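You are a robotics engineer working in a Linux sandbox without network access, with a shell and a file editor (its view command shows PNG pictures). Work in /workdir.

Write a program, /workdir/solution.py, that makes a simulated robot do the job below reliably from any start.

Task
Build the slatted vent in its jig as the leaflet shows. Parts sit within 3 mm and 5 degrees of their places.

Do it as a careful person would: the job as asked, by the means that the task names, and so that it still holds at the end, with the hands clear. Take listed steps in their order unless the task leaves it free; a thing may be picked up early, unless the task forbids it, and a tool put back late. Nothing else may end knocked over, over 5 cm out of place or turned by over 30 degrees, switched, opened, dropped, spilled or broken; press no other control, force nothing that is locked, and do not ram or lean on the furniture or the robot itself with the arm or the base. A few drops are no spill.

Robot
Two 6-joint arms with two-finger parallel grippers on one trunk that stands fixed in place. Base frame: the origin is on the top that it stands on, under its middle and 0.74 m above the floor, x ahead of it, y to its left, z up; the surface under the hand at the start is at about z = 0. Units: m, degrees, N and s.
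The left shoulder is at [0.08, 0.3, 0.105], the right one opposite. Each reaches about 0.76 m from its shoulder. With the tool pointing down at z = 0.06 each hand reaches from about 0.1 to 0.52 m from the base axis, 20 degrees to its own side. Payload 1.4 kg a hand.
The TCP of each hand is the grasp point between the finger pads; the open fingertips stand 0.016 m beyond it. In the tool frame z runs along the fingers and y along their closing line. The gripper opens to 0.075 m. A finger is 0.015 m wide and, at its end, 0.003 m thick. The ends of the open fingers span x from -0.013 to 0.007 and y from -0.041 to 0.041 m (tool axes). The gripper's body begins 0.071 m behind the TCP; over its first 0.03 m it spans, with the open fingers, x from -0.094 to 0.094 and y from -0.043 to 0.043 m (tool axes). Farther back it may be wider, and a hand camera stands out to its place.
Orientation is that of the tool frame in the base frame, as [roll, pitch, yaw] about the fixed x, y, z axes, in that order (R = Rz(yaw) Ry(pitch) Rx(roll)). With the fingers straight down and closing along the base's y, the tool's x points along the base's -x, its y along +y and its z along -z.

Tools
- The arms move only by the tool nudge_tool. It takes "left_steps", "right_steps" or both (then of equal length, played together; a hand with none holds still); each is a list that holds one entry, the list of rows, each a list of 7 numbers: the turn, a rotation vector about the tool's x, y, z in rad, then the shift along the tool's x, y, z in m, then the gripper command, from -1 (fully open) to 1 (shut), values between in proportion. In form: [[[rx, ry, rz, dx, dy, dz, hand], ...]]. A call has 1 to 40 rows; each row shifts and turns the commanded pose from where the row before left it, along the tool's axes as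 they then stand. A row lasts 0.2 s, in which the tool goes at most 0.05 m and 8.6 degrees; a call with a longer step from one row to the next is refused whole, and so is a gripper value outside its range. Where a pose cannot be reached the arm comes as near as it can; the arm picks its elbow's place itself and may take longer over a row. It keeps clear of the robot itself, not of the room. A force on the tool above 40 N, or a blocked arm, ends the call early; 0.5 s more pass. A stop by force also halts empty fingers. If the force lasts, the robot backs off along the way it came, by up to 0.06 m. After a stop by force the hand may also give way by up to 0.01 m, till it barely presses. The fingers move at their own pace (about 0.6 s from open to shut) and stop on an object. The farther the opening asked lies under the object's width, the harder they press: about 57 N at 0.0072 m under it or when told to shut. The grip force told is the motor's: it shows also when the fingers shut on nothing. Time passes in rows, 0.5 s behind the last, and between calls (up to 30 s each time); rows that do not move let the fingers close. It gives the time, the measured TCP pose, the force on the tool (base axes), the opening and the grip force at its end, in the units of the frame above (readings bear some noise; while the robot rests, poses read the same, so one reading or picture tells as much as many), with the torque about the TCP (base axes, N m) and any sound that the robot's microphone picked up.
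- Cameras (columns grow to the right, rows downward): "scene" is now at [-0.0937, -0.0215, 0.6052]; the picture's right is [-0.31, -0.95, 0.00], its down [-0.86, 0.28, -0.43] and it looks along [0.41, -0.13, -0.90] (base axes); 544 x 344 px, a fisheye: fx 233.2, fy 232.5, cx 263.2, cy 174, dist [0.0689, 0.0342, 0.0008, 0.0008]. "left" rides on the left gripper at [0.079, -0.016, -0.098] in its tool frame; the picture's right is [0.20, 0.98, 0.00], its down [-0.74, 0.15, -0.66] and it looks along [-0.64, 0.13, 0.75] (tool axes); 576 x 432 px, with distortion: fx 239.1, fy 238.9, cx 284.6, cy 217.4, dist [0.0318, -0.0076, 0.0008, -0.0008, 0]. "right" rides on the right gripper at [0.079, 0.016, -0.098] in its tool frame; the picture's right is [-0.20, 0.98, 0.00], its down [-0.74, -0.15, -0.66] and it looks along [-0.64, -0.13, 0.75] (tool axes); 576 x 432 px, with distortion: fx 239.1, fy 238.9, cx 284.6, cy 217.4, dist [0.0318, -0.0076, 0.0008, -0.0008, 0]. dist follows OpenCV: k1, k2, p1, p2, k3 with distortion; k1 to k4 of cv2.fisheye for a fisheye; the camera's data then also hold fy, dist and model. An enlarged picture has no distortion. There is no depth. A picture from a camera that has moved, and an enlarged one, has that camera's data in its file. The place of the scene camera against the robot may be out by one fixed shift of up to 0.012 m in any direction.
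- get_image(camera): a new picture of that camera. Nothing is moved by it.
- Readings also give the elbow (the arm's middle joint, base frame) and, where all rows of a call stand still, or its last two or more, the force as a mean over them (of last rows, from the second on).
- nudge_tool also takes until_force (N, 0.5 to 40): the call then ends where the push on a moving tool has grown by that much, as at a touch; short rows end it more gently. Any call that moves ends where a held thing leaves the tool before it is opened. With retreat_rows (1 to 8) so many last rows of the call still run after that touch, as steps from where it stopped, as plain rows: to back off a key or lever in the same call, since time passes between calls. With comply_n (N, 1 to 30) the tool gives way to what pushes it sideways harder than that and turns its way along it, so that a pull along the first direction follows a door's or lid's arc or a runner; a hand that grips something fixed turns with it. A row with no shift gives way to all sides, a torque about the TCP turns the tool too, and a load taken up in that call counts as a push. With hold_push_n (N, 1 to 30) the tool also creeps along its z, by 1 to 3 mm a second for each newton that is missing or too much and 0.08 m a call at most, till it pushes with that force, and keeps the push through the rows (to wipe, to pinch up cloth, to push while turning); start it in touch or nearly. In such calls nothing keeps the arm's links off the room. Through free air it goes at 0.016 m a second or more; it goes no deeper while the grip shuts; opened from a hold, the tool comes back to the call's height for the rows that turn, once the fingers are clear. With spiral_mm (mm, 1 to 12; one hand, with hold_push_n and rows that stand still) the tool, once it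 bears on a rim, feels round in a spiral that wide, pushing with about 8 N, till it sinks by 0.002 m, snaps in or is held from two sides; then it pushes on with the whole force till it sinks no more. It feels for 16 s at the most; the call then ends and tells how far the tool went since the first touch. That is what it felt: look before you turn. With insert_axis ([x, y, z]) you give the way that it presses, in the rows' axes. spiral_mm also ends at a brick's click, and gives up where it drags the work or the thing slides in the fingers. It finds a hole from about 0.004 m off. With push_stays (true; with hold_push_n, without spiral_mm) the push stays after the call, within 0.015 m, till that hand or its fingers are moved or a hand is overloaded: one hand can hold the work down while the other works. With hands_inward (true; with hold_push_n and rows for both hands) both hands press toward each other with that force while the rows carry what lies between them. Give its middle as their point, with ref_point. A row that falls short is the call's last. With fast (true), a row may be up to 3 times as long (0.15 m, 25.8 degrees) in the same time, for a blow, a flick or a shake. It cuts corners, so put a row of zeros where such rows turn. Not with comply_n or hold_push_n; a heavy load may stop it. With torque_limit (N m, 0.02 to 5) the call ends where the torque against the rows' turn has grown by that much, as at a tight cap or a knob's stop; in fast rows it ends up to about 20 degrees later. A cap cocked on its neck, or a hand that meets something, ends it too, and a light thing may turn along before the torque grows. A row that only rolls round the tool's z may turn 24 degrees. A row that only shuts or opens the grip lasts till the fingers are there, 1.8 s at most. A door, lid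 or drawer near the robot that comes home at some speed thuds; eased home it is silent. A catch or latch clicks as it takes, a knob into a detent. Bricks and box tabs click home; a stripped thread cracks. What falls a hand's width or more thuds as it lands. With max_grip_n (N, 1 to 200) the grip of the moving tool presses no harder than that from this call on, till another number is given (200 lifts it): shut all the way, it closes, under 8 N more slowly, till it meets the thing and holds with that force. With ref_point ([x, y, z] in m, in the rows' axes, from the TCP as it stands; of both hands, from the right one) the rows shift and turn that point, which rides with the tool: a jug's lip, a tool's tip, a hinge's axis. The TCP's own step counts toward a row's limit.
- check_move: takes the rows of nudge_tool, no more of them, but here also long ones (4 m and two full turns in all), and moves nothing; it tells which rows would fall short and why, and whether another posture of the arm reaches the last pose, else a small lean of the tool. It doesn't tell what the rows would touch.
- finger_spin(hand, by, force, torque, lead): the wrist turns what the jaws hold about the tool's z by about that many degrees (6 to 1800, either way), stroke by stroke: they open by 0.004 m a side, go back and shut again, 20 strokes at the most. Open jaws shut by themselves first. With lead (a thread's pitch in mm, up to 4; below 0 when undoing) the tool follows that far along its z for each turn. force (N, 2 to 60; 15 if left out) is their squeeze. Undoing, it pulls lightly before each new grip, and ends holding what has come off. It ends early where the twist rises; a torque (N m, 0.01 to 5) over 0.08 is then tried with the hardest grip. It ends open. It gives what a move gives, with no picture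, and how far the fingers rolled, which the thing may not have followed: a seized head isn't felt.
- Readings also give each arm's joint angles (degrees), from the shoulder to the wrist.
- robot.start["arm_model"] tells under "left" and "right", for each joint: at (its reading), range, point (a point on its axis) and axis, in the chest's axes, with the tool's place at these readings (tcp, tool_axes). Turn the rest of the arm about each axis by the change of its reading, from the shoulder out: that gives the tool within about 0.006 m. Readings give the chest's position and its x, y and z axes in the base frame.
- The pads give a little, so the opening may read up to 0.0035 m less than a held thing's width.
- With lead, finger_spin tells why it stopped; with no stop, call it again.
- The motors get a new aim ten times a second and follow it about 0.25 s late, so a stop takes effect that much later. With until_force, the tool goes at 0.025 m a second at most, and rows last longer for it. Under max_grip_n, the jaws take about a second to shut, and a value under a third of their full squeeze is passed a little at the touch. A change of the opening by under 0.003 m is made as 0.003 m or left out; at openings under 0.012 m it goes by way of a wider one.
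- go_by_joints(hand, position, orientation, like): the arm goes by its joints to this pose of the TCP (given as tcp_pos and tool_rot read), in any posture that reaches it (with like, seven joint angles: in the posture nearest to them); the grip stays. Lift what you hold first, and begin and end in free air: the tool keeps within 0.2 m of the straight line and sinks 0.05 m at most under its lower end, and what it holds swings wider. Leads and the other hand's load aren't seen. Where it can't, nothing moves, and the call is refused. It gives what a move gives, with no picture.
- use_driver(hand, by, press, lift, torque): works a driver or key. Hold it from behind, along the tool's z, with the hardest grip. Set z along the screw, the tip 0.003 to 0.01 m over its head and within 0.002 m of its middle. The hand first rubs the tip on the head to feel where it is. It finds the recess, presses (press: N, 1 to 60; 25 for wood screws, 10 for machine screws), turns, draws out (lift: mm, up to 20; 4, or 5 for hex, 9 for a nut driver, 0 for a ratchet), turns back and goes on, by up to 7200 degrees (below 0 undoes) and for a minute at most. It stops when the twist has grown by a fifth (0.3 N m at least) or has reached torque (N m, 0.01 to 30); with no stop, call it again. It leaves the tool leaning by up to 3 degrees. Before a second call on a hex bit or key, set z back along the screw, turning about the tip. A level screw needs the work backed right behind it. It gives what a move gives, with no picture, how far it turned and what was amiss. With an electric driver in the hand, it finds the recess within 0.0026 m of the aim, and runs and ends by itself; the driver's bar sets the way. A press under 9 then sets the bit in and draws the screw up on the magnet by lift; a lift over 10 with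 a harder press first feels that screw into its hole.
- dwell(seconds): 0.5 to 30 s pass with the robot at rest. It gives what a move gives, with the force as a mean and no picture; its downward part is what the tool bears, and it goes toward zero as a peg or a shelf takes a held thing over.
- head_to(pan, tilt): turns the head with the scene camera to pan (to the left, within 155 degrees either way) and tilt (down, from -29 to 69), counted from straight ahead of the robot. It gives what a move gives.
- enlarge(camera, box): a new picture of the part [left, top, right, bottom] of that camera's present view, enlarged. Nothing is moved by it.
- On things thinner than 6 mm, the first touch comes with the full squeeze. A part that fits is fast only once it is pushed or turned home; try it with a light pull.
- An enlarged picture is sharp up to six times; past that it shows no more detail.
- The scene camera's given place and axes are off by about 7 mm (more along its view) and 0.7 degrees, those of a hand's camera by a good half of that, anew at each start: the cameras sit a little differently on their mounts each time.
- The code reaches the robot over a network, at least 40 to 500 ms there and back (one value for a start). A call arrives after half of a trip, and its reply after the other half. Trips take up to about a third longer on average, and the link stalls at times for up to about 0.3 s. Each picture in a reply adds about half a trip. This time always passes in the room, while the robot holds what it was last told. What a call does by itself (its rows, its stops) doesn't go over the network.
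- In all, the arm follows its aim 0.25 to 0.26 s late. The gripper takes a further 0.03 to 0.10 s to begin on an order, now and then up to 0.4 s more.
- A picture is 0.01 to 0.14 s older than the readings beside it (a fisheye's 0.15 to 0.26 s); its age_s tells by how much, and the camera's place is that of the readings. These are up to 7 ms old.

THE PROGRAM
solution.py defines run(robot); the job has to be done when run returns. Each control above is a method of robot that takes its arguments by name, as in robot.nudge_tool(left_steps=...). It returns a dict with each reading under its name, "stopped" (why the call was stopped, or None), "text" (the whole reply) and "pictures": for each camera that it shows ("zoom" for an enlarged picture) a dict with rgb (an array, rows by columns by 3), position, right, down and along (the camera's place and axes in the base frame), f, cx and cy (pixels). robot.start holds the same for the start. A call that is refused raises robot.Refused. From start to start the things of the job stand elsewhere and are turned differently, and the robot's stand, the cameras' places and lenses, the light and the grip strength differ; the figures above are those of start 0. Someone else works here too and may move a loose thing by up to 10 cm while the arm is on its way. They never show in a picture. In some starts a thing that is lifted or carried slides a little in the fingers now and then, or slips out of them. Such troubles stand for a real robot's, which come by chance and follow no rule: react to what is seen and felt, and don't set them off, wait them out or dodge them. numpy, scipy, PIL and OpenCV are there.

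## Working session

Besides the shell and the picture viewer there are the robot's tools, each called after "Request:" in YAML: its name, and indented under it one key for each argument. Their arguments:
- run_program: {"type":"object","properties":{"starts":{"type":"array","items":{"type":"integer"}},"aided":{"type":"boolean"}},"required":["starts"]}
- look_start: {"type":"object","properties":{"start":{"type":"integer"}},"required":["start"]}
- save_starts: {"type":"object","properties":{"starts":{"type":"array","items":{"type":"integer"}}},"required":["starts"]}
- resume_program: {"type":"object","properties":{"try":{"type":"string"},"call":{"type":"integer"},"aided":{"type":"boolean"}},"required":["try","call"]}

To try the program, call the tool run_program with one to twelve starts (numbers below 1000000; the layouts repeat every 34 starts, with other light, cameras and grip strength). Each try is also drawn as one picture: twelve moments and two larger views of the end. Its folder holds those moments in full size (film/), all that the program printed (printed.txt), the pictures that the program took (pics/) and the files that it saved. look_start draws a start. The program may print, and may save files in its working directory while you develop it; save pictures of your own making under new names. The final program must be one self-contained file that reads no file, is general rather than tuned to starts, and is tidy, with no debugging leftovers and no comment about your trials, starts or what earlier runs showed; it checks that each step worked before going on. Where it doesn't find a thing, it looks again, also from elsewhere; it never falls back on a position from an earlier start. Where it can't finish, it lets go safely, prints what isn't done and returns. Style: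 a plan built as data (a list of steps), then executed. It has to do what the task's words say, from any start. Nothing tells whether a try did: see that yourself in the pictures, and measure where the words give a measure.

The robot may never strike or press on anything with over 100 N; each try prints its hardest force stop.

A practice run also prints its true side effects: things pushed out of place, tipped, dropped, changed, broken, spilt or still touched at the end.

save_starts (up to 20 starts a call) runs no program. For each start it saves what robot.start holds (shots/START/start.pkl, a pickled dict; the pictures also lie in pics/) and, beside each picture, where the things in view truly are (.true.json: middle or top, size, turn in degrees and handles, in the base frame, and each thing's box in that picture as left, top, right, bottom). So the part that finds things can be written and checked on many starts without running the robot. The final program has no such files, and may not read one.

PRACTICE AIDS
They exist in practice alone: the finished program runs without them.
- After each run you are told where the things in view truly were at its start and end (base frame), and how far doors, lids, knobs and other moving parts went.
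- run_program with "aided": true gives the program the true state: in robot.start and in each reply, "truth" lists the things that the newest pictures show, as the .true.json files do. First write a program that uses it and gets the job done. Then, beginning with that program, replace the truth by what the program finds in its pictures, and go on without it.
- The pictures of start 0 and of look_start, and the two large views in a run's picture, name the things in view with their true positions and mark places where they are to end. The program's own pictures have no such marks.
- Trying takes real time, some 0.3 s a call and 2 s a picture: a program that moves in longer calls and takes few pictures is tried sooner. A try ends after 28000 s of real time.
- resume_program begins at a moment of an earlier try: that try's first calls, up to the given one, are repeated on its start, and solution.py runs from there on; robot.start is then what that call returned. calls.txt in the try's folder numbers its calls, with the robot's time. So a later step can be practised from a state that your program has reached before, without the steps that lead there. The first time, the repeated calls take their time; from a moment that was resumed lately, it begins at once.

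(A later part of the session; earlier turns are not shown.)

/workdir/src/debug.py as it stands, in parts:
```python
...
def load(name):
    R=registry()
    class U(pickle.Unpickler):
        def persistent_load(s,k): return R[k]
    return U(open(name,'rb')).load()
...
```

```bash
cd /workdir && cat src/g_plan.py src/h_bench.py src/i_grip.py
```

```text
# ---------------------------------------------------------------- the plan

# A step seats one part. All is given in the jig's frame: `home` is the part's place, `way_out` leads from
# there to where the part first meets its guides, and each anchor is a point that an earlier part carries.
Step = namedtuple("Step", "name kind home way_out anchors")


def step(name, kind, place, facing, way_out, anchors=()):
    return Step(name, kind, pose(np.array(place) * MM) @ facing, np.array(way_out) * MM,
                [(host, np.array(point) * MM) for host, point in anchors])


ALONG, ACROSS, SLANT = rot("z", -90), pose(), rot("x", 45)
SIDES = {"near": -1, "far": 1}
ENDS = {"left": 1, "right": -1}


def on_jambs(y):
    return [(f"{side} jamb", (sign * JAMB_X, y, FRAME_TOP)) for side, sign in SIDES.items()]


def on_dowels(sides, ends):
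    return [(f"{side} {end} dowel", (SIDES[side] * JAMB_X, ENDS[end] * DOWEL_Y, FRAME_TOP + 11))
            for side in sides for end in ends]


PLAN = (
    [step(kind.name, kind, (sign * JAMB_X, 0, 35), ALONG, (0, 0, JIG_TOP - GROOVE_FLOOR))
     for kind, sign in ((NEAR_JAMB, -1), (FAR_JAMB, 1))]
    + [step(f"{end} end board", BOARD, (0, sign * BOARD_Y, 35), ACROSS, (0, 0, 46), on_jambs(sign * BOARD_Y))
       for end, sign in ENDS.items()]
    + [step(f"slat {k + 1}", SLAT, (0, mouth + 19.7, 38.3), SLANT, unit((0, -1, 1)) * SLAT_SLIDE, on_jambs(mouth))
       for k, mouth in enumerate(SLAT_MOUTHS)]
    + [step(f"{side} {end} dowel", DOWEL, (x * JAMB_X, y * DOWEL_Y, FRAME_TOP + 19 - DOWEL_SLIDE), ACROSS,
            (0, 0, DOWEL_SLIDE), [(f"{side} jamb", (x * JAMB_X, y * DOWEL_Y, FRAME_TOP))])
       for end, y in ENDS.items() for side, x in SIDES.items()]
    + [step(f"{side} long facing", LONG_FACING, (sign * JAMB_X, 0, FRAME_TOP + 6), ALONG, (0, 0, 38 - DOWEL_SLIDE),
            on_dowels([side], ENDS)) for side, sign in SIDES.items()]
    + [step(f"{end} short facing", SHORT_FACING, (0, sign * DOWEL_Y, FRAME_TOP + 6), ACROSS, (0, 0, 32 - DOWEL_SLIDE),
            on_dowels(SIDES, [end])) for end, sign in ENDS.items()])
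STEPS = {entry.name: entry for entry in PLAN}


# ---------------------------------------------------------------- what is known of the bench

class Bench:
    """The fixtures, the loose and the seated parts, and the looks that keep their poses true."""

    SURVEY_STRIPS = (-0.52, -0.18, 0.1, 0.4)

    def __init__(self, robot, arms):
        self.robot, self.arms = robot, arms
        self.fixtures = [Body("stand", shape, pose(), exact=False) for shape in STAND]
        self.loose, self.seated = [], {}
        self.jig = self.scene = self.lens = None

    def things(self):
        return self.fixtures + self.loose + list(self.seated.values())

    def bodies(self):
        return self.things() + [body for arm in self.arms for body in arm.bodies + [arm.held] if body]

    def seat(self, step):
        """Where the step's part belongs, given how the parts that take it have come to lie."""
        home = self.jig.T @ step.home
        if not step.anchors:
            return home
        planned = np.array([apply(self.jig.T, point) for _, point in step.anchors])
        actual = np.array([apply(self.seated[host].world @ inv(STEPS[host].home), point) for host, point in step.anchors])
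        (a, b), (c, d) = (planned[-1] - planned[0])[:2], (actual[-1] - actual[0])[:2]
        twist = rot("z", np.arctan2(a * d - b * c, a * c + b * d) / DEG)
        return pose(actual.mean(0) * (1, 1, 0)) @ twist @ pose(-planned.mean(0) * (1, 1, 0)) @ home

    def way_out(self, step):
        return self.jig.T[:3, :3] @ step.way_out

    # -- with the scene camera

    def aim_head(self):
        self.robot.head_to(pan=0, tilt=57)
        self.robot.dwell(seconds=0.5)
        self.lens = self.robot.get_image(camera="scene")["pictures"]["scene"]
        self.scene = Frame(camera_pose(self.lens), cov=spread((6, 6, 8), 0.8))

    def zoom(self, points):
        """An enlarged scene view that holds the given points."""
        pixels = project(self.lens, apply(inv(self.scene.T), points))
        low, high = np.clip([pixels.min(0), pixels.max(0)], 0, self.lens["rgb"].shape[1::-1])
        picture = self.robot.enlarge(camera="scene", box=[int(edge) for edge in (*low, *high)])
        return View(picture["pictures"]["zoom"], self.scene)

    def survey(self):
        """Looks over the whole bench: finds the fixtures at first, and then every loose part that is not known."""
        survey = Survey([self.zoom(box((0.12, 0.6), (y - 0.19, y + 0.19), (0, 0.05))) for y in self.SURVEY_STRIPS])
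        if self.jig is None:
            self._find_fixtures(survey)
        survey.keep_to_bench(self.jig)
        self.loose = [part for part in self.loose if self._still_there(survey, part)]
        for kind in KIT:
            while self.missing(kind):
                part = survey.find_part(kind, self.things())
                if part is None:
                    break
                part.cov = on_a_top(part.T, 1.5, 0.6, 0.05)
                self.loose.append(part)

    def missing(self, kind):
        return kind.count - sum(getattr(body, "kind", None) is kind for body in self.bodies())

    def _still_there(self, survey, part):
        others = [thing for thing in self.things() if thing is not part]
        fit = Fit(survey.views, [part], self.bodies(), [part]).run((6, 4))
        fit.undo()
        return fit.support()[0] > 0.36 and survey.fills(part, [thing for thing in others if thing is not part.parent])

    def _find_fixtures(self, survey):
        found = survey.find_fixture("jig", JIG, [], camera=self.scene)
        if found is None:
            raise Setback("the jig is not to be seen")
        jig = found[0]
        survey.keep_to_bench(jig)
        found += [Body("shelf", shape, pose(), jig, exact=False) for shape in SHELVES]
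        for holder in (RACK, BLOCK):
            more = survey.find_fixture(holder.name, holder.shape, found, holder)
            if more is None:
                raise Setback(f"the {holder.name} is not to be seen")
            found += more
        leaflet = survey.find_leaflet(jig)
        self.jig, self.scene.cov = jig, spread(0.3, 0.03)
        self.fixtures += [body for body in found + [leaflet] if body and not isinstance(body, Part)]
        self.loose = [body for body in found if isinstance(body, Part)]
        for part in self.loose:
            part.cov = spread((0.4, 0.3, 0.05), (0.8, 0.8 if part.kind is DOWEL else 0.05, 0.2))

    # -- with a hand's camera

    def look(self, arm, near=None):
        """Fits the hand's pose, what it holds and the things round it; with `near`, the scene camera helps there."""
        views = [arm.view()]
        bodies = self.bodies()
        eye = arm.camera.world[:3, 3]
        watched = [thing for thing in self.things() if thing.exact
                   and np.linalg.norm(thing.corners() - eye, axis=1).min() < 0.4]
        doubt = np.sqrt(np.trace(arm.tool.cov[:3, :3])) / 0.12 + np.sqrt(np.trace(arm.tool.cov[3:, 3:]))
        reach = int(np.clip(2.5 * doubt * views[0].lens["f"], 12, 50))
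        held = [arm.held] if arm.held else []
        Fit(views, held, bodies, held).run((5,))
        Fit(views, watched, bodies, [arm.tool]).run((reach, 6), search=True)
        if near is not None:
            views.append(self.zoom(near + box(both(0.05), both(0.09), both(0.03))))
        movable = [thing for thing in watched if thing is not self.jig] + held + [self.scene] * (len(views) - 1)
        fit = Fit(views, watched + held, bodies, [arm.tool] + movable).run((5, 3))
        arm.tool.cov = fit.cov_of(arm.tool)
        arm.learn()
        return fit

    def take(self, arm, part):
        """Notes that the fingers have closed on the part, which puts it midway between their pads."""
        self.loose.remove(part)
        part.attach(arm.tool, spread((1.0, 0.3, 0.7), (0.4, 0.6, 0.3)))
        normal = part.T[:3, 1]
        square = pose(FINGERTIP) @ pose(rotation=turn(np.cross(normal, (0, np.sign(normal[1]), 0)))) @ pose(-FINGERTIP)
        part.T = square @ part.T
        part.T[1, 3] = 0
        arm.held = part

    def check_seated(self, arm, step, part):
        """Fits a part that has been let go in its seat, and tells how far it still stands out."""
        home, axis = self.seat(step), unit(self.way_out(step))
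        twin = min(step.kind.twins, key=lambda twin: apart(home @ twin, part.T)[1])
        fits = []
        for out in (0, (part.T[:3, 3] - home[:3, 3]) @ axis):
            part.T, part.cov = shifted(home @ twin, axis * out), spread(0.7, 0.5)
            fits.append((self.look(arm, home[:3, 3]).support(part)[0], part.T.copy()))
        part.T = max(fits, key=lambda entry: entry[0])[1]
        part.cov = spread(0.3, 0.15)
        return (part.T[:3, 3] - home[:3, 3]) @ axis


# ---------------------------------------------------------------- choosing grips and ways

# A hold is the tool's pose in the part's frame. A stand is how that hold is taken or given up at one place:
# which of the part's equal turns is used, the hand's tilt and opening, and how far short of home it lets go.
Stand = namedtuple("Stand", "cost twin tilt opening short")
Move = namedtuple("Move", "cost arm part hold take give spot")
LIFT = 0.075
LEANS = (0, 10, -10, 20, -20, 30, 40, 50)
TILTS = (0, 4, -4, 8, -8, 12, -12)


def thickness(kind):
    return 2 * kind.shape.high[1]


def upright_twins(kind):
    return [twin for twin in kind.twins if twin[2, 2] > 0.9]


def holds(kind):
    """The ways to hold an upright part by its faces, with a cost for each, the plainest first."""
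    found = []
    headings = (0,) if len(upright_twins(kind)) > 1 else (0, 180)
    for offset, lean, heading in itertools.product(kind.grip_offsets, LEANS, headings):
        height = kind.shape.high[2] - (kind.grip_depth - 5.6 * abs(np.sin(lean * DEG))) * MM
        hold = pointing_down((offset * MM, 0, height), heading, lean) @ pose(-FINGERTIP)
        found.append((abs(offset) / 25 + abs(lean) / 20, hold))
    return sorted(found, key=lambda entry: entry[0])


def tilted(tool, degrees):
    """The tool, tipped to one side about its fingertips."""
    return tool @ pose(FINGERTIP) @ rot("x", degrees) @ pose(-FINGERTIP)


def reach_cost(arm, tool):
    room = room_of(arm.joints_for(tool)) / DEG
    return np.inf if room < 2.5 else max(0.0, 10 - room) / 5


def clearance_cost(clearance):
    return np.inf if clearance < 0 else max(0.0, 1 - clearance / (4 * MM))


def lifted(arm, tool, height, opening, obstacles):
    """Readings that hold the tool that much higher, or None. Where it must, the hand leans outward."""
    least = min(room_of(arm.joints_for(tool)), 6 * DEG) - DEG
    for share in (0, 0.2, 0.4, 0.6, 0.8, 1):
        straight = arm.joints_for(shifted(tool, (0, 0, (1 - share) * height)))
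        joints = arm.raised(straight, share * height)
        if room_of(straight) >= least and arm.clearance(joints, opening, obstacles) >= 0:
            return joints
    return None


class Planner:
    """Chooses the part, the hand and the grip for a step, and the ways through the air."""

    TUCKED = np.array([0, -10, 85, 82, 0, 0]) * DEG

    def __init__(self, bench):
        self.bench = bench

    def obstacles(self, without=None):
        return Obstacles([thing for thing in self.bench.things() if thing is not without])

    def stand_at(self, arm, kind, T, hold, obstacles, budget, tilts=TILTS):
        """The best way to take this hold of a part that stands free at T (or to leave it there), or None."""
        options = []
        for twin, tilt in itertools.product(upright_twins(kind), tilts):
            cost = abs(tilt) / 4 + reach_cost(arm, tilted(T @ twin @ hold, tilt))
            options.append(Stand(cost, twin, tilt, None, 0))
        best = None
        for stand in sorted(options, key=lambda entry: entry.cost):
            if stand.cost >= budget:
                break
            tool = tilted(T @ stand.twin @ hold, stand.tilt)
            joints = arm.joints_for(tool)
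            for spare, extra in ((20 * MM, 0), (13 * MM, 0.3)):
                opening = thickness(kind) + spare
                cost = stand.cost + extra + clearance_cost(
                    min(arm.clearance(arm.raised(joints, height), opening, obstacles) for height in (0, 0.015, 0.03)))
                if cost < budget and lifted(arm, tool, LIFT, opening, obstacles) is not None:
                    best, budget = stand._replace(cost=cost, opening=opening), cost
        return best

    def stand_in_seat(self, arm, step, hold, obstacles, budget):
        """The best way to bring the step's part to its seat in this hold, or None."""
        home, way_out = self.bench.seat(step), self.bench.way_out(step)
        opening = max(thickness(step.kind) + 10 * MM, 14 * MM)
        best = None
        for twin in upright_twins(step.kind):
            tool = home @ twin @ hold
            entry = shifted(tool, way_out)
            reach = max(reach_cost(arm, tool), reach_cost(arm, shifted(entry, (0, 0, 0.01))))
            for short in np.arange(0, 0.6 * np.linalg.norm(way_out), 2 * MM):
                if reach + short / 0.01 >= budget:
                    break
                joints = arm.joints_for(shifted(tool, unit(way_out) * short))
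                cost = reach + short / 0.01 + clearance_cost(arm.clearance(joints, opening, obstacles) + MM)
                if cost < budget and lifted(arm, entry, LIFT / 2, opening, obstacles) is not None:
                    best, budget = Stand(cost, twin, 0, opening, short), cost
        return best

    def straight_move(self, step, parts, busy):
        """The best move that takes one of the parts straight to the step's seat, or None."""
        obstacles, best, budget = self.obstacles(), None, 9.0
        for (base, hold), arm in itertools.product(holds(step.kind), self.bench.arms):
            base += 0.4 * (arm is not busy)
            give = base < budget and self.stand_in_seat(arm, step, hold, obstacles, budget - base)
            for part in parts if give else []:
                take = self.stand_at(arm, step.kind, part.world, hold, obstacles, budget - base - give.cost,
                                     TILTS if part.parent is None else (0,))
                if take:
                    budget = base + give.cost + take.cost
                    best = Move(budget, arm, part, hold, take, give, None)
        return best

    def spots(self, part):
        """Poses for the part on the bench or on the empty middle of the jig, the nearest first."""
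        jig, found = self.bench.jig.T, []
        on_jig = [jig @ pose((0, 0, JIG_TOP * MM))]
        on_bench = [pose((x, jig[1, 3] + y, 0)) for x in np.arange(0.13, 0.52, 0.025) for y in np.arange(-0.5, 0.55, 0.05)]
        arms = [Body("arm", LINK_SHAPES[0], pose(base)) for base in ARM_BASE.values()]
        around = Obstacles([thing for thing in self.bench.things() if thing is not part] + arms)
        for place, yaw in itertools.product(on_jig + on_bench, range(0, 360, 15)):
            T = place @ pose((0, 0, -part.shape.low[2])) @ rot("z", yaw)
            level = apply(T, part.shape.points[::6] * (1, 1, 0) + (0, 0, part.shape.low[2]))
            level[:, 2] += 0.016 if place is on_jig[0] else 0.003
            if around.distances(level, floor=False).min() > 0.015:
                found.append((np.linalg.norm(T[:2, 3] - (jig[:2, 3] + part.world[:2, 3]) / 2), T))
        return sorted(found, key=lambda entry: entry[0])

    def first_leg(self, step, parts, budget):
        """The best move that sets a part down where a second grip can take it to the seat, or None."""
        kind, arms, best = step.kind, self.bench.arms, None
        obstacles = self.obstacles()
        seconds = [(base + give.cost, arm, hold) for (base, hold), arm in itertools.product(holds(kind)[:16], arms)
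                   for give in [self.stand_in_seat(arm, step, hold, obstacles, 3)] if give]
        seconds = sorted(seconds, key=lambda entry: entry[0])[:3]
        for part in parts:
            firsts = [(base + take.cost, arm, hold, take) for (base, hold), arm in itertools.product(holds(kind), arms)
                      for take in [self.stand_at(arm, kind, part.world, hold, obstacles, 6 - base)] if take]
            firsts = sorted(firsts, key=lambda entry: entry[0])[:4]
            rest = self.obstacles(without=part)
            for distance, T in self.spots(part) if firsts and seconds else []:
                for (first, arm, hold, take), (second, other, next_hold) in itertools.product(firsts, seconds):
                    cost = 0.3 * first + second + 3 * distance + 0.3 * (arm is not other)
                    if cost < budget and reach_cost(other, T @ next_hold) < np.inf:
                        give = self.stand_at(arm, kind, T, hold, rest, budget - cost, (0,))
                        again = give and self.stand_at(other, kind, T, next_hold, rest, budget - cost - give.cost, (0,))
                        if again:
                            budget = cost + give.cost + again.cost
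                            best = Move(budget, arm, part, hold, take, give, T)
        return best

    def route(self, arm, goal):
        """Readings that lead clear of everything to the goal."""
        other = [body for each in self.bench.arms if each is not arm for body in each.bodies]
        obstacles = Obstacles(self.bench.things() + other)
        load = apply(arm.held.T, arm.held.shape.points[::5]) if arm.held else None

        def clearance(joints):
            gap = arm.clearance(joints, arm.opening, obstacles)
            if load is not None:
                points = apply(arm.pose_at(joints), load)
                own = [Body("link", shape, T) for shape, T in zip(LINK_SHAPES[:2], link_poses(arm.hand, joints))]
                gap = min(gap, obstacles.distances(points).min() - 3 * MM, Obstacles(own).distances(points).min() - 5 * MM)
            return gap

        def tucked(joints, share):
            return joints + share * (self.TUCKED - joints) * [0, 1, 1, 1, 1, 0]

        ends = [arm.joints, goal]
        needs = [(arm.pose_at(joints)[:3, 3], clearance(joints)) for joints in ends]
        best = (-np.inf, None)
        for first, last in sorted(itertools.product((0, 0.15, 0.35, 0.6, 1), repeat=2), key=sum):
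            path = [arm.joints, tucked(arm.joints, first), tucked(goal, last), goal]
            worst = 0.0
            for a, b in zip(path, path[1:]):
                for joints in np.linspace(a, b, int(np.abs(b - a).max() / (2.5 * DEG)) + 2)[1:]:
                    place = arm.pose_at(joints)[:3, 3]
                    need = min(0.015, *(gap - 2 * MM + 0.2 * np.linalg.norm(place - end) for end, gap in needs))
                    worst = min(worst, clearance(joints) - need)
                    if worst < best[0]:
                        break
            if worst > best[0]:
                best = (worst, path[1:])
            if worst == 0:
                break
        if best[0] < -8 * MM:
            raise Setback(f"the {arm.hand} arm has no clear way")
        return best[1]
```

```bash
cd /workdir && cat src/j_do.py src/debug.py src/build.py src/sim0.py src/dev.py; cat sm lg
```

```text
# ---------------------------------------------------------------- doing the job

def underside(part):
    """The lowest corners of a held part, in the tool's frame."""
    shape = part.shape
    return apply(part.T, shape.corners[shape.corners[:, 2] < shape.low[2] + 0.1 * MM])


class Builder:
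    """Carries out the steps of the plan."""

    GAP = 7 * MM

    def __init__(self, robot):
        self.arms = [Arm(robot, hand) for hand in HANDS]
        self.bench = Bench(robot, self.arms)
        self.planner = Planner(self.bench)
        self.busy = None

    def prepare(self):
        for arm in self.arms:
            arm.calibrate_camera()
            arm.go([arm.raised(arm.joints, 0.1), arm.parked])
            arm.fall_in_step()
        self.bench.aim_head()
        self.bench.survey()

    # -- getting about

    def travel(self, arm, goal):
        if goal is None:
            raise Setback(f"the {arm.hand} arm has no room above its goal")
        arm.go(self.planner.route(arm, goal), pace=0.03 if arm.held else 0.04)

    def park(self):
        if self.busy:
            self.travel(self.busy, self.busy.parked)
            self.busy = None

    def call_on(self, arm):
        """Makes way for this arm; the first time, it takes its bearings over the jig."""
        if arm is not self.busy:
            self.park()
        self.busy = arm
        if not arm.has_bearings:
            side = np.sign(ARM_BASE[arm.hand][1])
            for x, y, z, heading in ((0, 0.1, 0.17, -20), (0.02, 0.04, 0.12, -70)):
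                place = apply(self.bench.jig.T, (x, side * y, z))
                self.travel(arm, arm.joints_for(pointing_down(place, side * heading, 18)))
                self.bench.look(arm)
            arm.has_bearings = True

    def aim(self, arm, look, tool, points, tolerance):
        """Steers by sight till the shoulder alone would bring the hand to tool(); gives its reading there."""
        for turn_left in range(5, -1, -1):
            look()
            joints, miss = arm.landing(tool(), points(), arm.SHOULDER)
            if miss < tolerance or not turn_left:
                return joints[1]
            arm.settle(arm.landing(tool(), points(), arm.SHOULDER | arm.FINE)[0], arm.FINE)

    # -- taking a part

    def pick(self, move):
        arm, part, take = move.arm, move.part, move.take
        part.T = part.T @ take.twin
        depth = part.kind.grip_depth * MM

        def tool():
            return tilted(part.world @ move.hold, take.tilt)

        def look():
            support, count = self.bench.look(arm).support(part)
            if support < 0.3 or count < 8:
                raise Setback(f"the {part.name} is not where it was")

        self.call_on(arm)
        arm.asked_opening = take.opening
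        self.travel(arm, lifted(arm, tool(), LIFT, take.opening, self.planner.obstacles()))
        look()
        arm.go([arm.raised(arm.joints_for(tool()), depth + 0.012)])
        tips = FINGERTIP + box(both(0.015), both(take.opening / 2), [0])
        arm.lower(self.aim(arm, look, tool, lambda: tips, 1.5 * MM))
        look()
        arm.set_opening(0)
        if not -4 * MM < arm.opening - thickness(part.kind) < 2.5 * MM:
            raise Setback(f"the fingers did not close on the {part.name}")
        self.bench.take(arm, part)
        self.watch_load(arm)
        obstacles, start = self.planner.obstacles(), arm.tool.T.copy()
        rise = [lifted(arm, start, height, arm.opening, obstacles) for height in (0.008, 0.016, 0.03, 0.05, LIFT)]
        arm.follow([joints for joints in rise if joints is not None], pace=0.012)
        self.watch_load(arm)

    def watch_load(self, arm, near=None):
        """Looks, and makes sure that the part is still in the fingers."""
        if arm.opening < thickness(arm.held.kind) - 4 * MM:
            raise Setback(f"the {arm.held.name} has slipped out")
        return self.bench.look(arm, near)

    # -- giving it up

    def let_go(self, arm, opening, back):
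        """Opens the fingers without strain in the arm, and draws them off the part."""
        part = arm.held
        arm.relax()
        arm.set_opening(opening)
        arm.held = None
        part.attach(None, spread(1, 1))
        clear = shifted(arm.tool.T, back * (part.kind.grip_depth + 8) * MM)
        return clear

    def withdraw(self, arm, tool):
        obstacles = self.planner.obstacles()
        rise = lifted(arm, tool, 0.015, arm.opening, obstacles)
        first = arm.line(tool) if room_of(arm.joints_for(tool)) > DEG else []
        arm.follow(first + [arm.raised(arm.joints, 0.04) if rise is None else rise], pace=0.008)

    def set_down(self, move):
        arm, part = move.arm, move.part

        def tool():
            return move.spot @ move.give.twin @ inv(part.T)

        self.travel(arm, lifted(arm, tool(), LIFT / 2, arm.opening, self.planner.obstacles()))
        self.watch_load(arm)
        arm.go([arm.raised(arm.joints_for(tool()), self.GAP)], pace=0.01)
        self.watch_load(arm)
        arm.lower(arm.landing(shifted(tool(), (0, 0, -3 * MM)), underside(part), arm.SHOULDER)[0][1])
        self.watch_load(arm)
        clear = self.let_go(arm, move.give.opening, np.array([0, 0, 1]))
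        part.T = move.spot @ move.give.twin @ pose((0, 0, 0))
        part.cov = on_a_top(part.T, 4, 1.5, 0.05)
        self.bench.loose.append(part)
        self.withdraw(arm, clear)
        self.bench.look(arm)
        part.cov = on_a_top(part.T, 1.5, 0.6, 0.05)

    def insert(self, step, move):
        arm, part, bench = move.arm, move.part, self.bench
        way_out = bench.way_out(step)
        axis, slide = unit(way_out), np.linalg.norm(way_out)

        def tool(out=slide):
            return shifted(bench.seat(step) @ move.give.twin, axis * out) @ inv(part.T)

        def look():
            self.watch_load(arm, bench.seat(step)[:3, 3] + way_out)

        def still_out():
            corners = underside(part)
            return (apply(arm.tool.T, corners) - apply(tool(0), corners))[:, 2].max() / axis[2]

        def lined_up():
            return arm.landing(tool(still_out()), underside(part), arm.SHOULDER | arm.FINE)[0]

        self.travel(arm, lifted(arm, tool(), LIFT / 2, arm.opening, self.planner.obstacles()))
        self.watch_load(arm)
        for _ in range(4):
            arm.go([arm.raised(arm.joints_for(tool()), self.GAP)], pace=0.01)
            arm.settle(arm.landing(tool(), underside(part), arm.SHOULDER | arm.FINE)[0], arm.FINE)
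            shoulder = self.aim(arm, look, tool, lambda: underside(part), step.kind.play * MM / 2)
            arm.lower(shoulder + 7 * MM / arm.lever(arm.joints))
            if axis[2] < 0.9:
                arm.follow(arm.line(tool(slide - 0.012)), pace=0.003)
            look()
            for size in (0.7, 1.3):
                if still_out() > slide - 2.5 * MM:
                    arm.wiggle(lined_up(), size)
                    look()
            if still_out() < slide - 2.5 * MM:
                break
        else:
            raise Setback(f"the {step.name} does not go in")
        for push in (2, 5, 8, 12):
            if still_out() < 1.2 * move.give.short + 1.3 * MM:
                break
            arm.follow(arm.line(tool(move.give.short - push * MM)), pace=0.005)
            if push > 5:
                arm.wiggle(lined_up(), 0.7)
            look()
        clear = self.let_go(arm, move.give.opening, axis)
        bench.seated[step.name] = part
        self.withdraw(arm, clear)
        bench.check_seated(arm, step, part)

    def do(self, step):
        while step.name not in self.bench.seated:
            parts = [part for part in self.bench.loose if part.kind is step.kind]
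            move = self.planner.straight_move(step, parts, self.busy)
            if move is None or move.cost > 4:
                move = self.planner.first_leg(step, parts, move.cost - 2 if move else 9) or move
            if move is None:
                raise Setback(f"no hand can bring the {step.name} to its place")
            self.pick(move)
            if move.spot is None:
                self.insert(step, move)
            else:
                self.set_down(move)


def run(robot):
    builder = Builder(robot)
    builder.prepare()
    for step in PLAN:
        builder.do(step)
    builder.park()
# ---- development only: logging, overlays, checkpoints
import pickle,time,os,traceback,io
np.set_printoptions(precision=2,suppress=True,linewidth=220)
RESUME=None; STOP=None; PICS=True; VERB=False
#CONFIG
class Proxy:
    def __init__(s,r): s.r=r; s.start=r.start; s.n=0; s.truth=[]; s.clock=0; s.last=None
    def __getattr__(s,k):
        def f(**kw):
            s.n+=1; rep=getattr(s.r,k)(**kw); s.clock=rep.get('clock',s.clock); s.last=rep
            if rep.get('truth') and rep.get('pictures'): s.truth=rep['truth']
            if rep.get('stopped'): log('STOPPED',rep['stopped'])
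            snd=[l for l in rep.get('text','').splitlines() if 'sound' in l.lower() or 'heard' in l.lower()]
            if snd: log('SOUND',snd)
            return rep
        return f
_T0=time.time(); _P=None; _L=None; _depth=0
def log(*a):
    global _L
    if _L is None: _L=open('log.txt','w')
    print('%4d %5.0f'%(_P.n if _P else 0,_P.clock if _P else 0),' '*_depth+' '.join(str(x) for x in a),file=_L,flush=True)
def s6(d): return '[%5.1f %5.1f %5.1f|%5.2f %5.2f %5.2f]'%(*(d[:3]*1e3),*(d[3:]/DEG))
def registry():
    g=globals(); R={k:v for k,v in g.items() if isinstance(v,(type,Shape,Kind,Holder))}
    for k in KIT: R['shape '+k.name]=k.shape
    for h in (RACK,BLOCK): R['shape '+h.name]=h.shape
    for nm,L in (('SH',SHELVES),('ST',STAND),('LK',LINK_SHAPES),('FL',FINGERS['left']),('FR',FINGERS['right'])):
        for i,v in enumerate(L): R[nm+str(i)]=v
    R['robot']=_P; return R
def save(b,name):
    ids={id(v):k for k,v in registry().items()}
    class P(pickle.Pickler):
        def persistent_id(s,o): return ids.get(id(o))
    P(open(name,'wb')).dump(b)
def load(name):
    R=registry()
    class U(pickle.Unpickler):
        def persistent_load(s,k): return R[k]
    return U(open(name,'rb')).load()
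def draw(fit,view,label=''):
    im=np.clip(view.rgb,0,255).astype(np.uint8)[:,:,::-1].copy()
    for e in fit.edges:
        if e.view is not view: continue
        px=project(view.lens,apply(inv(view.camera.world)@e.body.world,e.points)); s=e.support()
        for p,q in zip(px,s): cv2.circle(im,tuple(int(v) for v in np.rint(p*16)),10,(0,255,0) if q>0.3 else (0,0,255),-1,cv2.LINE_AA,4)
    cv2.putText(im,label,(5,15),0,0.5,(0,255,255),1)
    return im
def wrap(cls,name,before=None,after=None,indent=0):
    if not hasattr(cls,name): return
    f=getattr(cls,name)
    def g(self,*a,**k):
        global _depth
        c=before(self,*a,**k) if before else None
        _depth+=indent
        try: r=f(self,*a,**k)
        except Setback as e:
            if not getattr(e,'told',0): log('SETBACK',e); e.told=1
            raise
        finally: _depth-=indent
        if after: after(self,c,r,*a,**k)
        return r
    setattr(cls,name,g)
_B=None; _STEP=None
def to_true(bench):
    y0=min((.05,0,-.05,-.1),key=lambda y:abs(y-bench.jig.T[1,3])); return pose((.312,y0,0))@inv(bench.jig.T)
def truth_of(bench,part):
    c=(to_true(bench)@part.world)[:3,3]
    ts=[t for t in _P.truth if part.name in t['name'] and 'centre' in t]
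    if not ts: return ''
    t=min(ts,key=lambda t:np.linalg.norm(t['centre']-c)); return 'est-true %s y%s t%s'%(((c-t['centre'])*1e3).round(1),t.get('yaw'),t.get('tilt'))
def after_look(bench,c,fit,arm,*a,**k):
    m='look %s inn %s sup %.2f/%d'%(arm.hand[0],s6(step_between(c,arm.tool.T)),*fit.support())
    if arm.held:
        m+=' held %.2f/%d %s'%(*fit.support(arm.held),s6(step_between(_HOLD,arm.held.T)) if _HOLD is not None else '')
        if _STEP is not None and _STEP.kind is arm.held.kind:
            h=bench.seat(_STEP); tw=min(arm.held.kind.twins,key=lambda t:apart(h@t,arm.held.world)[1]); W=arm.held.world@inv(tw)
            if apart(h,W)[0]<0.12: m+=' seat '+s6(np.r_[W[:3,3]-h[:3,3],turn_of(W@inv(h))])
        m+=' '+truth_of(bench,arm.held)
    elif _PART is not None and _PART in fit.watched:
        m+=' part %.2f/%d %s %s'%(*fit.support(_PART),s6(step_between(_HOLD,inv(arm.tool.T)@_PART.world)) if _PART in bench.loose else '',truth_of(bench,_PART))
    log(m)
    if PICS:
        os.makedirs('ov',exist_ok=True)
        for i,v in enumerate(fit.views): cv2.imwrite('ov/%04d_%d.jpg'%(_P.n,i),draw(fit,v,str(_P.n)),[1,88])
_HOLD=None; _PART=None
def before_pick(b,m):
    global _HOLD,_PART
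    _HOLD=inv(m.hold); _PART=m.part
    log('PICK',m.part.name,m.arm.hand,'at',(m.part.world[:3,3]*1e3).round(),'cost %.1f lean %.0f off %.0f tilt %s open %.0f short %.0f'%(m.cost,np.degrees(np.arcsin(np.clip(m.hold[0,2],-1,1))),(m.hold@pose(FINGERTIP))[0,3]*1e3,m.take.tilt,m.take.opening*1e3,m.give.short*1e3),'spot' if m.spot is not None else '')
def before_do(b,st):
    global _STEP
    _STEP=st; save(b,'state_%d.pkl'%_P.n); log('==== STEP',st.name,'real %.0fs'%(time.time()-_T0))
def force(arm): return 'F%s'%np.round(_P.last[arm.hand+'_force'])
wrap(Bench,'look',lambda b,arm,*a,**k:arm.tool.T.copy(),after_look)
wrap(Builder,'pick',before_pick,indent=1)
wrap(Builder,'do',before_do)
for nm in ('insert','set_down','let_go','press','rake','recover','hand_over','inspect'): wrap(Builder,nm,(lambda nm:lambda b,*a,**k:log(nm.upper()))(nm),indent=1)
wrap(Arm,'go',None,lambda s,c,r,path,**k:log('go',s.hand[0],'n',len(path),'miss',(s.joints-path[-1])/DEG))
wrap(Arm,'settle',lambda s,j,*a:(j-s.joints)*s.FINE/DEG,lambda s,c,r,j,f,*a:a or log('settle',c,'left',(j-s.joints)*s.FINE/DEG))
wrap(Arm,'follow',None,lambda s,c,r,path,**k:log('follow miss',(s.joints-path[-1])/DEG,force(s)))
wrap(Arm,'lower',lambda s,q,**k:s.joints.copy(),lambda s,c,r,q,**k:log('lower %.1f mm, short %.1f'%((q-c[1])*s.lever(s.joints)*1e3,(q-s.joints[1])*s.lever(s.joints)*1e3),'others',(s.joints-c)/DEG,force(s)))
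wrap(Arm,'send',None,lambda s,c,r,cmds:VERB and log('    send',len(cmds),'cmd-read',(s.command+s.sag-s.joints)/DEG,'read',s.joints/DEG))
wrap(Arm,'wiggle',None,lambda s,c,r,j,z:log('wiggle',z,force(s)))
wrap(Arm,'set_opening',None,lambda s,c,r,o:log('opening %.1f -> %.1f'%(o*1e3,s.opening*1e3),force(s)))
wrap(Arm,'calibrate_camera',None,lambda s,c,r:log('mount',s.mount[:3,3]*1e3,s6(step_between(s.mount,s.camera.T))))
wrap(Bench,'survey',None,lambda b,c,r,*a,**k:log('SURVEY missing',{k.name:b.missing(k) for k in KIT if b.missing(k)},'jig',b.jig.T[:2,3]*1e3))
wrap(Bench,'check_seated',None,lambda b,c,r,arm,st,p:log('SEATED',st.name,'out',r,s6(np.r_[(inv(b.jig.T)@p.T)[:3,3]-st.home[:3,3],min((turn_of(inv(b.jig.T)@p.T@t@inv(st.home)) for t in p.kind.twins),key=np.linalg.norm)])))
_run=run
def run(robot):
    global _P,Builder,PLAN
    _P=Proxy(robot)
    if STOP: PLAN=PLAN[:[s.name for s in PLAN].index(STOP)+1]
    if RESUME:
        b=load(RESUME); _P.n=int(RESUME.split('_')[-1][:-4]); b.prepare=lambda:b.__dict__.pop('prepare'); cls=Builder; Builder=lambda r:b
        globals()['BuilderClass']=cls
    try: _run(_P)
    except Exception as e:
        log(traceback.format_exc()); print('FAILED',_STEP and _STEP.name,repr(e))
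    log('END real %.0fs'%(time.time()-_T0))
import glob,sys
s=''.join(open(f).read() for f in sorted(glob.glob('/workdir/src/[a-z]_*.py')))
conf=[a for a in sys.argv[1:] if '=' in a]
for extra in sys.argv[1:]:
    if '=' not in extra: s+='\n\n'+open(f'/workdir/src/{extra}.py').read()
s=s.replace('#CONFIG','\n'.join(conf))
open('/workdir/solution.py','w').write(s)
compile(s,'solution.py','exec')
print(len(s.splitlines()),'lines')
# offline world from the truth of a saved start, for testing the planner
exec(open('/workdir/src/dev.py').read()); exec(open('/workdir/src/truth.py').read())
def world(n):
    st=pickle.load(open(f'/workdir/shots/{n}/start.pkl','rb'))
    class R: start=st
    things={}
    for f in glob.glob(f'/workdir/shots/{n}/pics/*.true.json'):
        d=json.load(open(f)); d=d if isinstance(d,list) else d.get('things',d)
        for t in d: things[(t['name'],tuple(t['centre']))]=t
    TB=truth_bodies(things.values())
    ys=[b.T[1,3] for b in TB if b.kind is SLAT]
    y0=min((.05,0,-.05,-.1),key=lambda y:max(min(abs(v-(y-.312+.095-.038*k)) for k in range(6)) for v in ys))
    arms=[Arm(R,h) for h in HANDS]
    for a in arms: a.joints=a.parked.copy(); a._place_bodies()
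    B=Bench(R,arms); B.jig=jig=Body('jig',JIG,pose((.312,y0,0)))
    B.fixtures+=[jig]+[Body('shelf',s,pose(),jig,exact=False) for s in SHELVES]
    for h,p in ((RACK,(.288,y0-.312,0)),(BLOCK,(.465,y0-.092,0))):
        f=Body(h.name,h.shape,pose(p)); B.fixtures.append(f); B.loose+=[Part(h.kind,q,f) for q in h.places]
    B.loose+=[Part(b.kind,b.T) for b in TB if b.kind not in (SLAT,DOWEL)]
    far=max(b.corners()[:,0].max() for b in B.loose if b.kind is BOARD)
    B.fixtures.append(Body('leaflet',LEAFLET,pose((max(.56,far+.02),y0,0))@rot('y',LEAFLET_LEAN),exact=False))
    return B,y0
def lean_of(h): return np.degrees(np.arccos(-h[2,2]))
if __name__=='__main__':
  for n in map(int,sys.argv[1:]):
    B,y0=world(n); P=Planner(B); busy=B.arms[0]; out=[]; t=time.time()
    for st in PLAN:
        parts=[p for p in B.loose if p.kind is st.kind]
        if not parts: out.append('unseen'); B.seated[st.name]=Part(st.kind,B.seat(st)); continue
        m=P.straight_move(st,parts,busy); tag=''
        if m is None or m.cost>4:
            f=P.first_leg(st,parts,(m.cost-2) if m else 9)
            if f: f.part.T=f.spot; f.part.parent=None; tag='%s(%.0f,%.0f,%.0f)>'%(f.arm.hand[0],f.spot[0,3]*1e3,f.spot[1,3]*1e3,turn_of(f.spot)[2]/DEG); m=P.straight_move(st,parts,f.arm)
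        if m is None: out.append('FAIL[%s %s]'%(st.name,[(p.T[:2,3]*1e3).round().tolist() for p in parts])); p=parts[0]
        else: out.append(tag+'%s%.1f'%(m.arm.hand[0],m.cost)+(':s%.0f'%(m.give.short*1e3) if m.give.short else '')); busy=m.arm; p=m.part
        B.loose.remove(p); B.seated[st.name]=Part(st.kind,B.seat(st))
    print(n,y0,'%.0fs'%(time.time()-t),' '.join(out),flush=True)
import glob,pickle,json,sys,time,os
for f in sorted(glob.glob('/workdir/src/[a-z]_*.py')):
    exec(compile(open(f).read(),f,'exec'),globals())
sys.path.insert(0,'/workdir/src')
from mont import mont
np.set_printoptions(precision=2,suppress=True,linewidth=200)
def draw(fit,view,scale=1,label=''):
    im=np.clip(view.rgb,0,255).astype(np.uint8)[:,:,::-1].copy()
    if scale!=1: im=cv2.resize(im,None,fx=scale,fy=scale,interpolation=cv2.INTER_CUBIC)
    for e in fit.edges:
        if e.view is not view: continue
        px=project(view.lens,apply(inv(view.camera.world)@e.body.world,e.points)); s=e.support()
        for p,q in zip(px,s):
            cv2.circle(im,tuple(np.rint(((p+0.5)*scale-0.5)*16).astype(int)),16,(0,255,0) if q>0.3 else (0,0,255),-1,cv2.LINE_AA,4)
    cv2.putText(im,label,(5,15),0,0.5,(0,255,255),1)
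    return im
def s6(d): return '[%6.2f %6.2f %6.2f | %5.2f %5.2f %5.2f]'%(*(d[:3]*1e3),*(d[3:]/DEG))
def rectify(view,T,xs,ys,ppm=8):
    X,Y=np.meshgrid(np.arange(xs[0],xs[1],1/ppm),np.arange(ys[1],ys[0],-1/ppm))
    P=np.stack([X,Y,0*X],-1)*MM
    px=project(view.lens,apply(inv(view.camera.world)@T,P))
    im=(np.clip(sample(view.rgb,px),0,255)*view.inside(px)[...,None]).astype(np.uint8)[:,:,::-1].copy()
    for x in range(int(np.ceil(xs[0])),int(xs[1])):
        u=int((x-xs[0])*ppm); cv2.line(im,(u,0),(u,10 if x%5==0 else 4),(255,255,255),1)
        if x%10==0: cv2.putText(im,str(x),(u-10,24),0,0.4,(255,255,255),1)
    for y in range(int(np.ceil(ys[0])),int(ys[1])):
        v=int((ys[1]-y)*ppm); cv2.line(im,(0,v),(10 if y%5==0 else 4,v),(255,255,255),1)
        if y%10==0: cv2.putText(im,str(y),(12,v+4),0,0.4,(255,255,255),1)
    return im
#!/usr/bin/env python3
# per-step summary of runs
import sys,glob,re
for a in sys.argv[1:]:
  for d in sorted(glob.glob(f'/workdir/runs/{a}*')):
    print(d.split('/')[-1]); cur=None
    def out():
        if cur: print(' %4s %-17s %3ds look%3d set%2d low%2d wig%2d %s %s'%(cur['n'],cur['name'],cur['t1']-cur['t0'],cur['look'],cur['settle'],cur['lower'],cur['wiggle'],cur['seat'],' | '.join(cur['x'])[:230]))
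    for l in open(d+'/log.txt'):
        w=l.split()
        if len(w)<3 or not w[0].isdigit(): continue
        if w[2]=='====':
            out(); cur=dict(n=w[0],name=l.split('STEP ')[1].split(' real')[0],t0=int(w[1]),t1=int(w[1]),look=0,settle=0,lower=0,wiggle=0,seat='',x=[]); continue
        if w[2]=='END': out(); cur=None; print(l.strip())
        if not cur: continue
        cur['t1']=int(w[1])
        if w[2] in cur: cur[w[2]]+=1
        if w[2]=='SEATED': cur['seat']=re.sub(r' +',' ',l[l.index('['):].strip())
        if w[2] in ('SETBACK','STOPPED','SOUND','SET_DOWN','PRESS','RAKE','HAND_OVER','SURVEY'): cur['x'].append(' '.join(w[2:])[:70])
    out()
#!/bin/bash
# lg RUN [from-pattern] [lines]: compact log
f=$(ls -d /workdir/runs/$1*)/log.txt
if [ -n "$2" ]; then awk -v p="$2" '$0~p{c=1} c' $f; else cat $f; fi | sed 's/  */ /g; s/\[ /[/g; s/| /|/g; s/^ //' | head -${3:-60} | cut -c1-${4:-200}
```

View /workdir/start0/pics/000_scene.png

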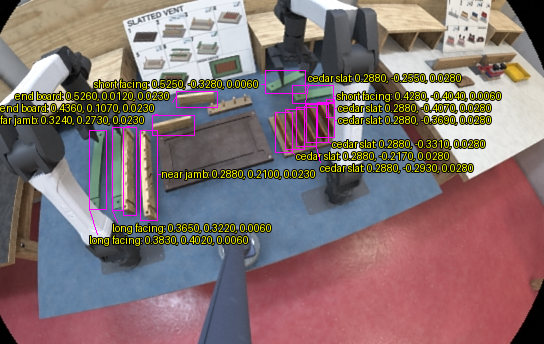

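```bash
cd /workdir && ls runs; ls runs/015*/ | head -40; sed -n 1,30p runs/015*/calls.txt | cut -c1-200; ./sm 015
```

```text
001_start0
003_start0
004_start0
005_start0
006_start0
007_start0
007_start1
009_start2
010_start10
010_start11
010_start13
010_start16
010_start18
010_start4
011_start3
012_start3
013_start3
014_start3
015_start3
calls.txt
film
film.png
log.txt
ov
pics
printed.txt
solution.py
state_130.pkl
state_178.pkl
state_221.pkl
state_23.pkl
state_258.pkl
state_300.pkl
state_330.pkl
state_363.pkl
state_395.pkl
state_427.pkl
state_460.pkl
state_505.pkl
state_545.pkl
state_591.pkl
state_643.pkl
state_691.pkl
state_735.pkl
state_845.pkl
1 1.3 s nudge_tool
2 1.5 s get_image
3 3.2 s nudge_tool
4 3.4 s get_image
5 5.1 s nudge_tool
6 5.3 s get_image
7 13.9 s nudge_tool
8 21.6 s nudge_tool
9 22.9 s nudge_tool
10 23.2 s get_image
11 24.9 s nudge_tool
12 25.1 s get_image
13 26.8 s nudge_tool
14 27.0 s get_image
15 35.5 s nudge_tool
16 43.3 s nudge_tool
17 44.8 s head_to
18 46.0 s dwell
19 46.2 s get_image
20 46.6 s enlarge
21 46.9 s enlarge
22 47.3 s enlarge
23 47.6 s enlarge
24 66.5 s nudge_tool
25 66.8 s get_image
26 71.5 s nudge_tool
27 71.7 s get_image
28 76.2 s nudge_tool
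29 76.5 s get_image
30 79.3 s nudge_tool
015_start3
   23 near jamb         166s look 37 set18 low 4 wig 4 [ 0.1 0.4 0.4| 0.14 -0.29 0.06] 
  130 far jamb           69s look 18 set 8 low 2 wig 0 [ -0.2 0.3 -0.0|-0.01 -0.53 0.08] 
  178 left end board     76s look 15 set 2 low 2 wig 2 [ -0.7 0.5 2.0| 0.70 -0.35 -0.03] 
  221 right end board    71s look 14 set 2 low 2 wig 0 [ -0.4 0.2 0.5|-0.67 -0.07 -0.00] 
  258 slat 1             62s look 15 set 5 low 2 wig 0 [ -0.8 0.0 0.1| 0.01 0.79 0.05] 
  300 slat 2             49s look 11 set 1 low 2 wig 0 [ -0.1 -0.0 0.1|-0.69 -0.02 -0.02] 
  330 slat 3             52s look 12 set 1 low 2 wig 0 [ -0.2 0.3 0.3| 0.18 -0.21 -0.03] 
  363 slat 4             52s look 12 set 2 low 2 wig 0 [ -0.1 0.2 0.1| 0.17 -0.15 0.11] 
  395 slat 5             52s look 12 set 2 low 2 wig 0 [ -0.1 0.1 -0.5| 0.25 -0.22 -0.04] 
  427 slat 6             51s look 12 set 2 low 2 wig 0 [ 0.4 -0.3 -0.2| 0.31 -0.29 -0.04] 
  460 near left dowel    73s look 16 set 6 low 2 wig 0 [ -0.2 -0.1 4.2| 0.05 0.03 0.00] 
  505 far left dowel     75s look 14 set 3 low 2 wig 0 [ -0.8 0.3 5.2|-0.03 -0.06 -0.00] 
  545 near right dowel   82s look 16 set 6 low 2 wig 0 [ -0.5 -0.4 4.5|-0.02 -0.03 0.00] 
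  591 far right dowel    77s look 20 set10 low 2 wig 0 [ -0.1 0.4 4.3| 0.11 -0.02 0.00] 
  643 near long facing   78s look 17 set 7 low 2 wig 0 [ -0.2 0.0 -0.0| 0.10 -0.13 0.01] 
  691 far long facing    65s look 16 set 6 low 2 wig 0 [ 0.2 0.2 -0.3|-0.02 0.11 0.12] 
  735 left short facing 172s look 37 set20 low 4 wig 4 [ -0.4 0.4 -1.0|-0.08 0.06 0.18] 
  845 right short facing  81s look 18 set 9 low 2 wig 0 [ -0.4 -0.6 -0.5| 0.11 0.04 -0.03] 
893  1449 END real 951s
```

```bash
cd /workdir && ls runs/010*/ | head -30; python3 - <<'E'
import pickle,glob
for f in sorted(glob.glob('/workdir/runs/010*/*.pkl'))[:2]:
    d=pickle.load(open(f,'rb'))
    print(f,type(d), len(d))
    x=d[0] if isinstance(d,list) else d
    print(type(x), x.keys() if hasattr(x,'keys') else [type(y) for y in x])
E
```

```text
runs/010_start10/:
calls.txt
film
film.png
pics
printed.txt
solution.py
survey.pkl

runs/010_start11/:
calls.txt
film
film.png
pics
printed.txt
solution.py
survey.pkl

runs/010_start13/:
calls.txt
film
film.png
pics
printed.txt
solution.py
survey.pkl

runs/010_start16/:
calls.txt
film
/workdir/runs/010_start10/survey.pkl <class 'dict'> 5
<class 'dict'> dict_keys(['start', 'full', 'truth', 'zooms', 'joints'])
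/workdir/runs/010_start11/survey.pkl <class 'dict'> 5
<class 'dict'> dict_keys(['start', 'full', 'truth', 'zooms', 'joints'])
```

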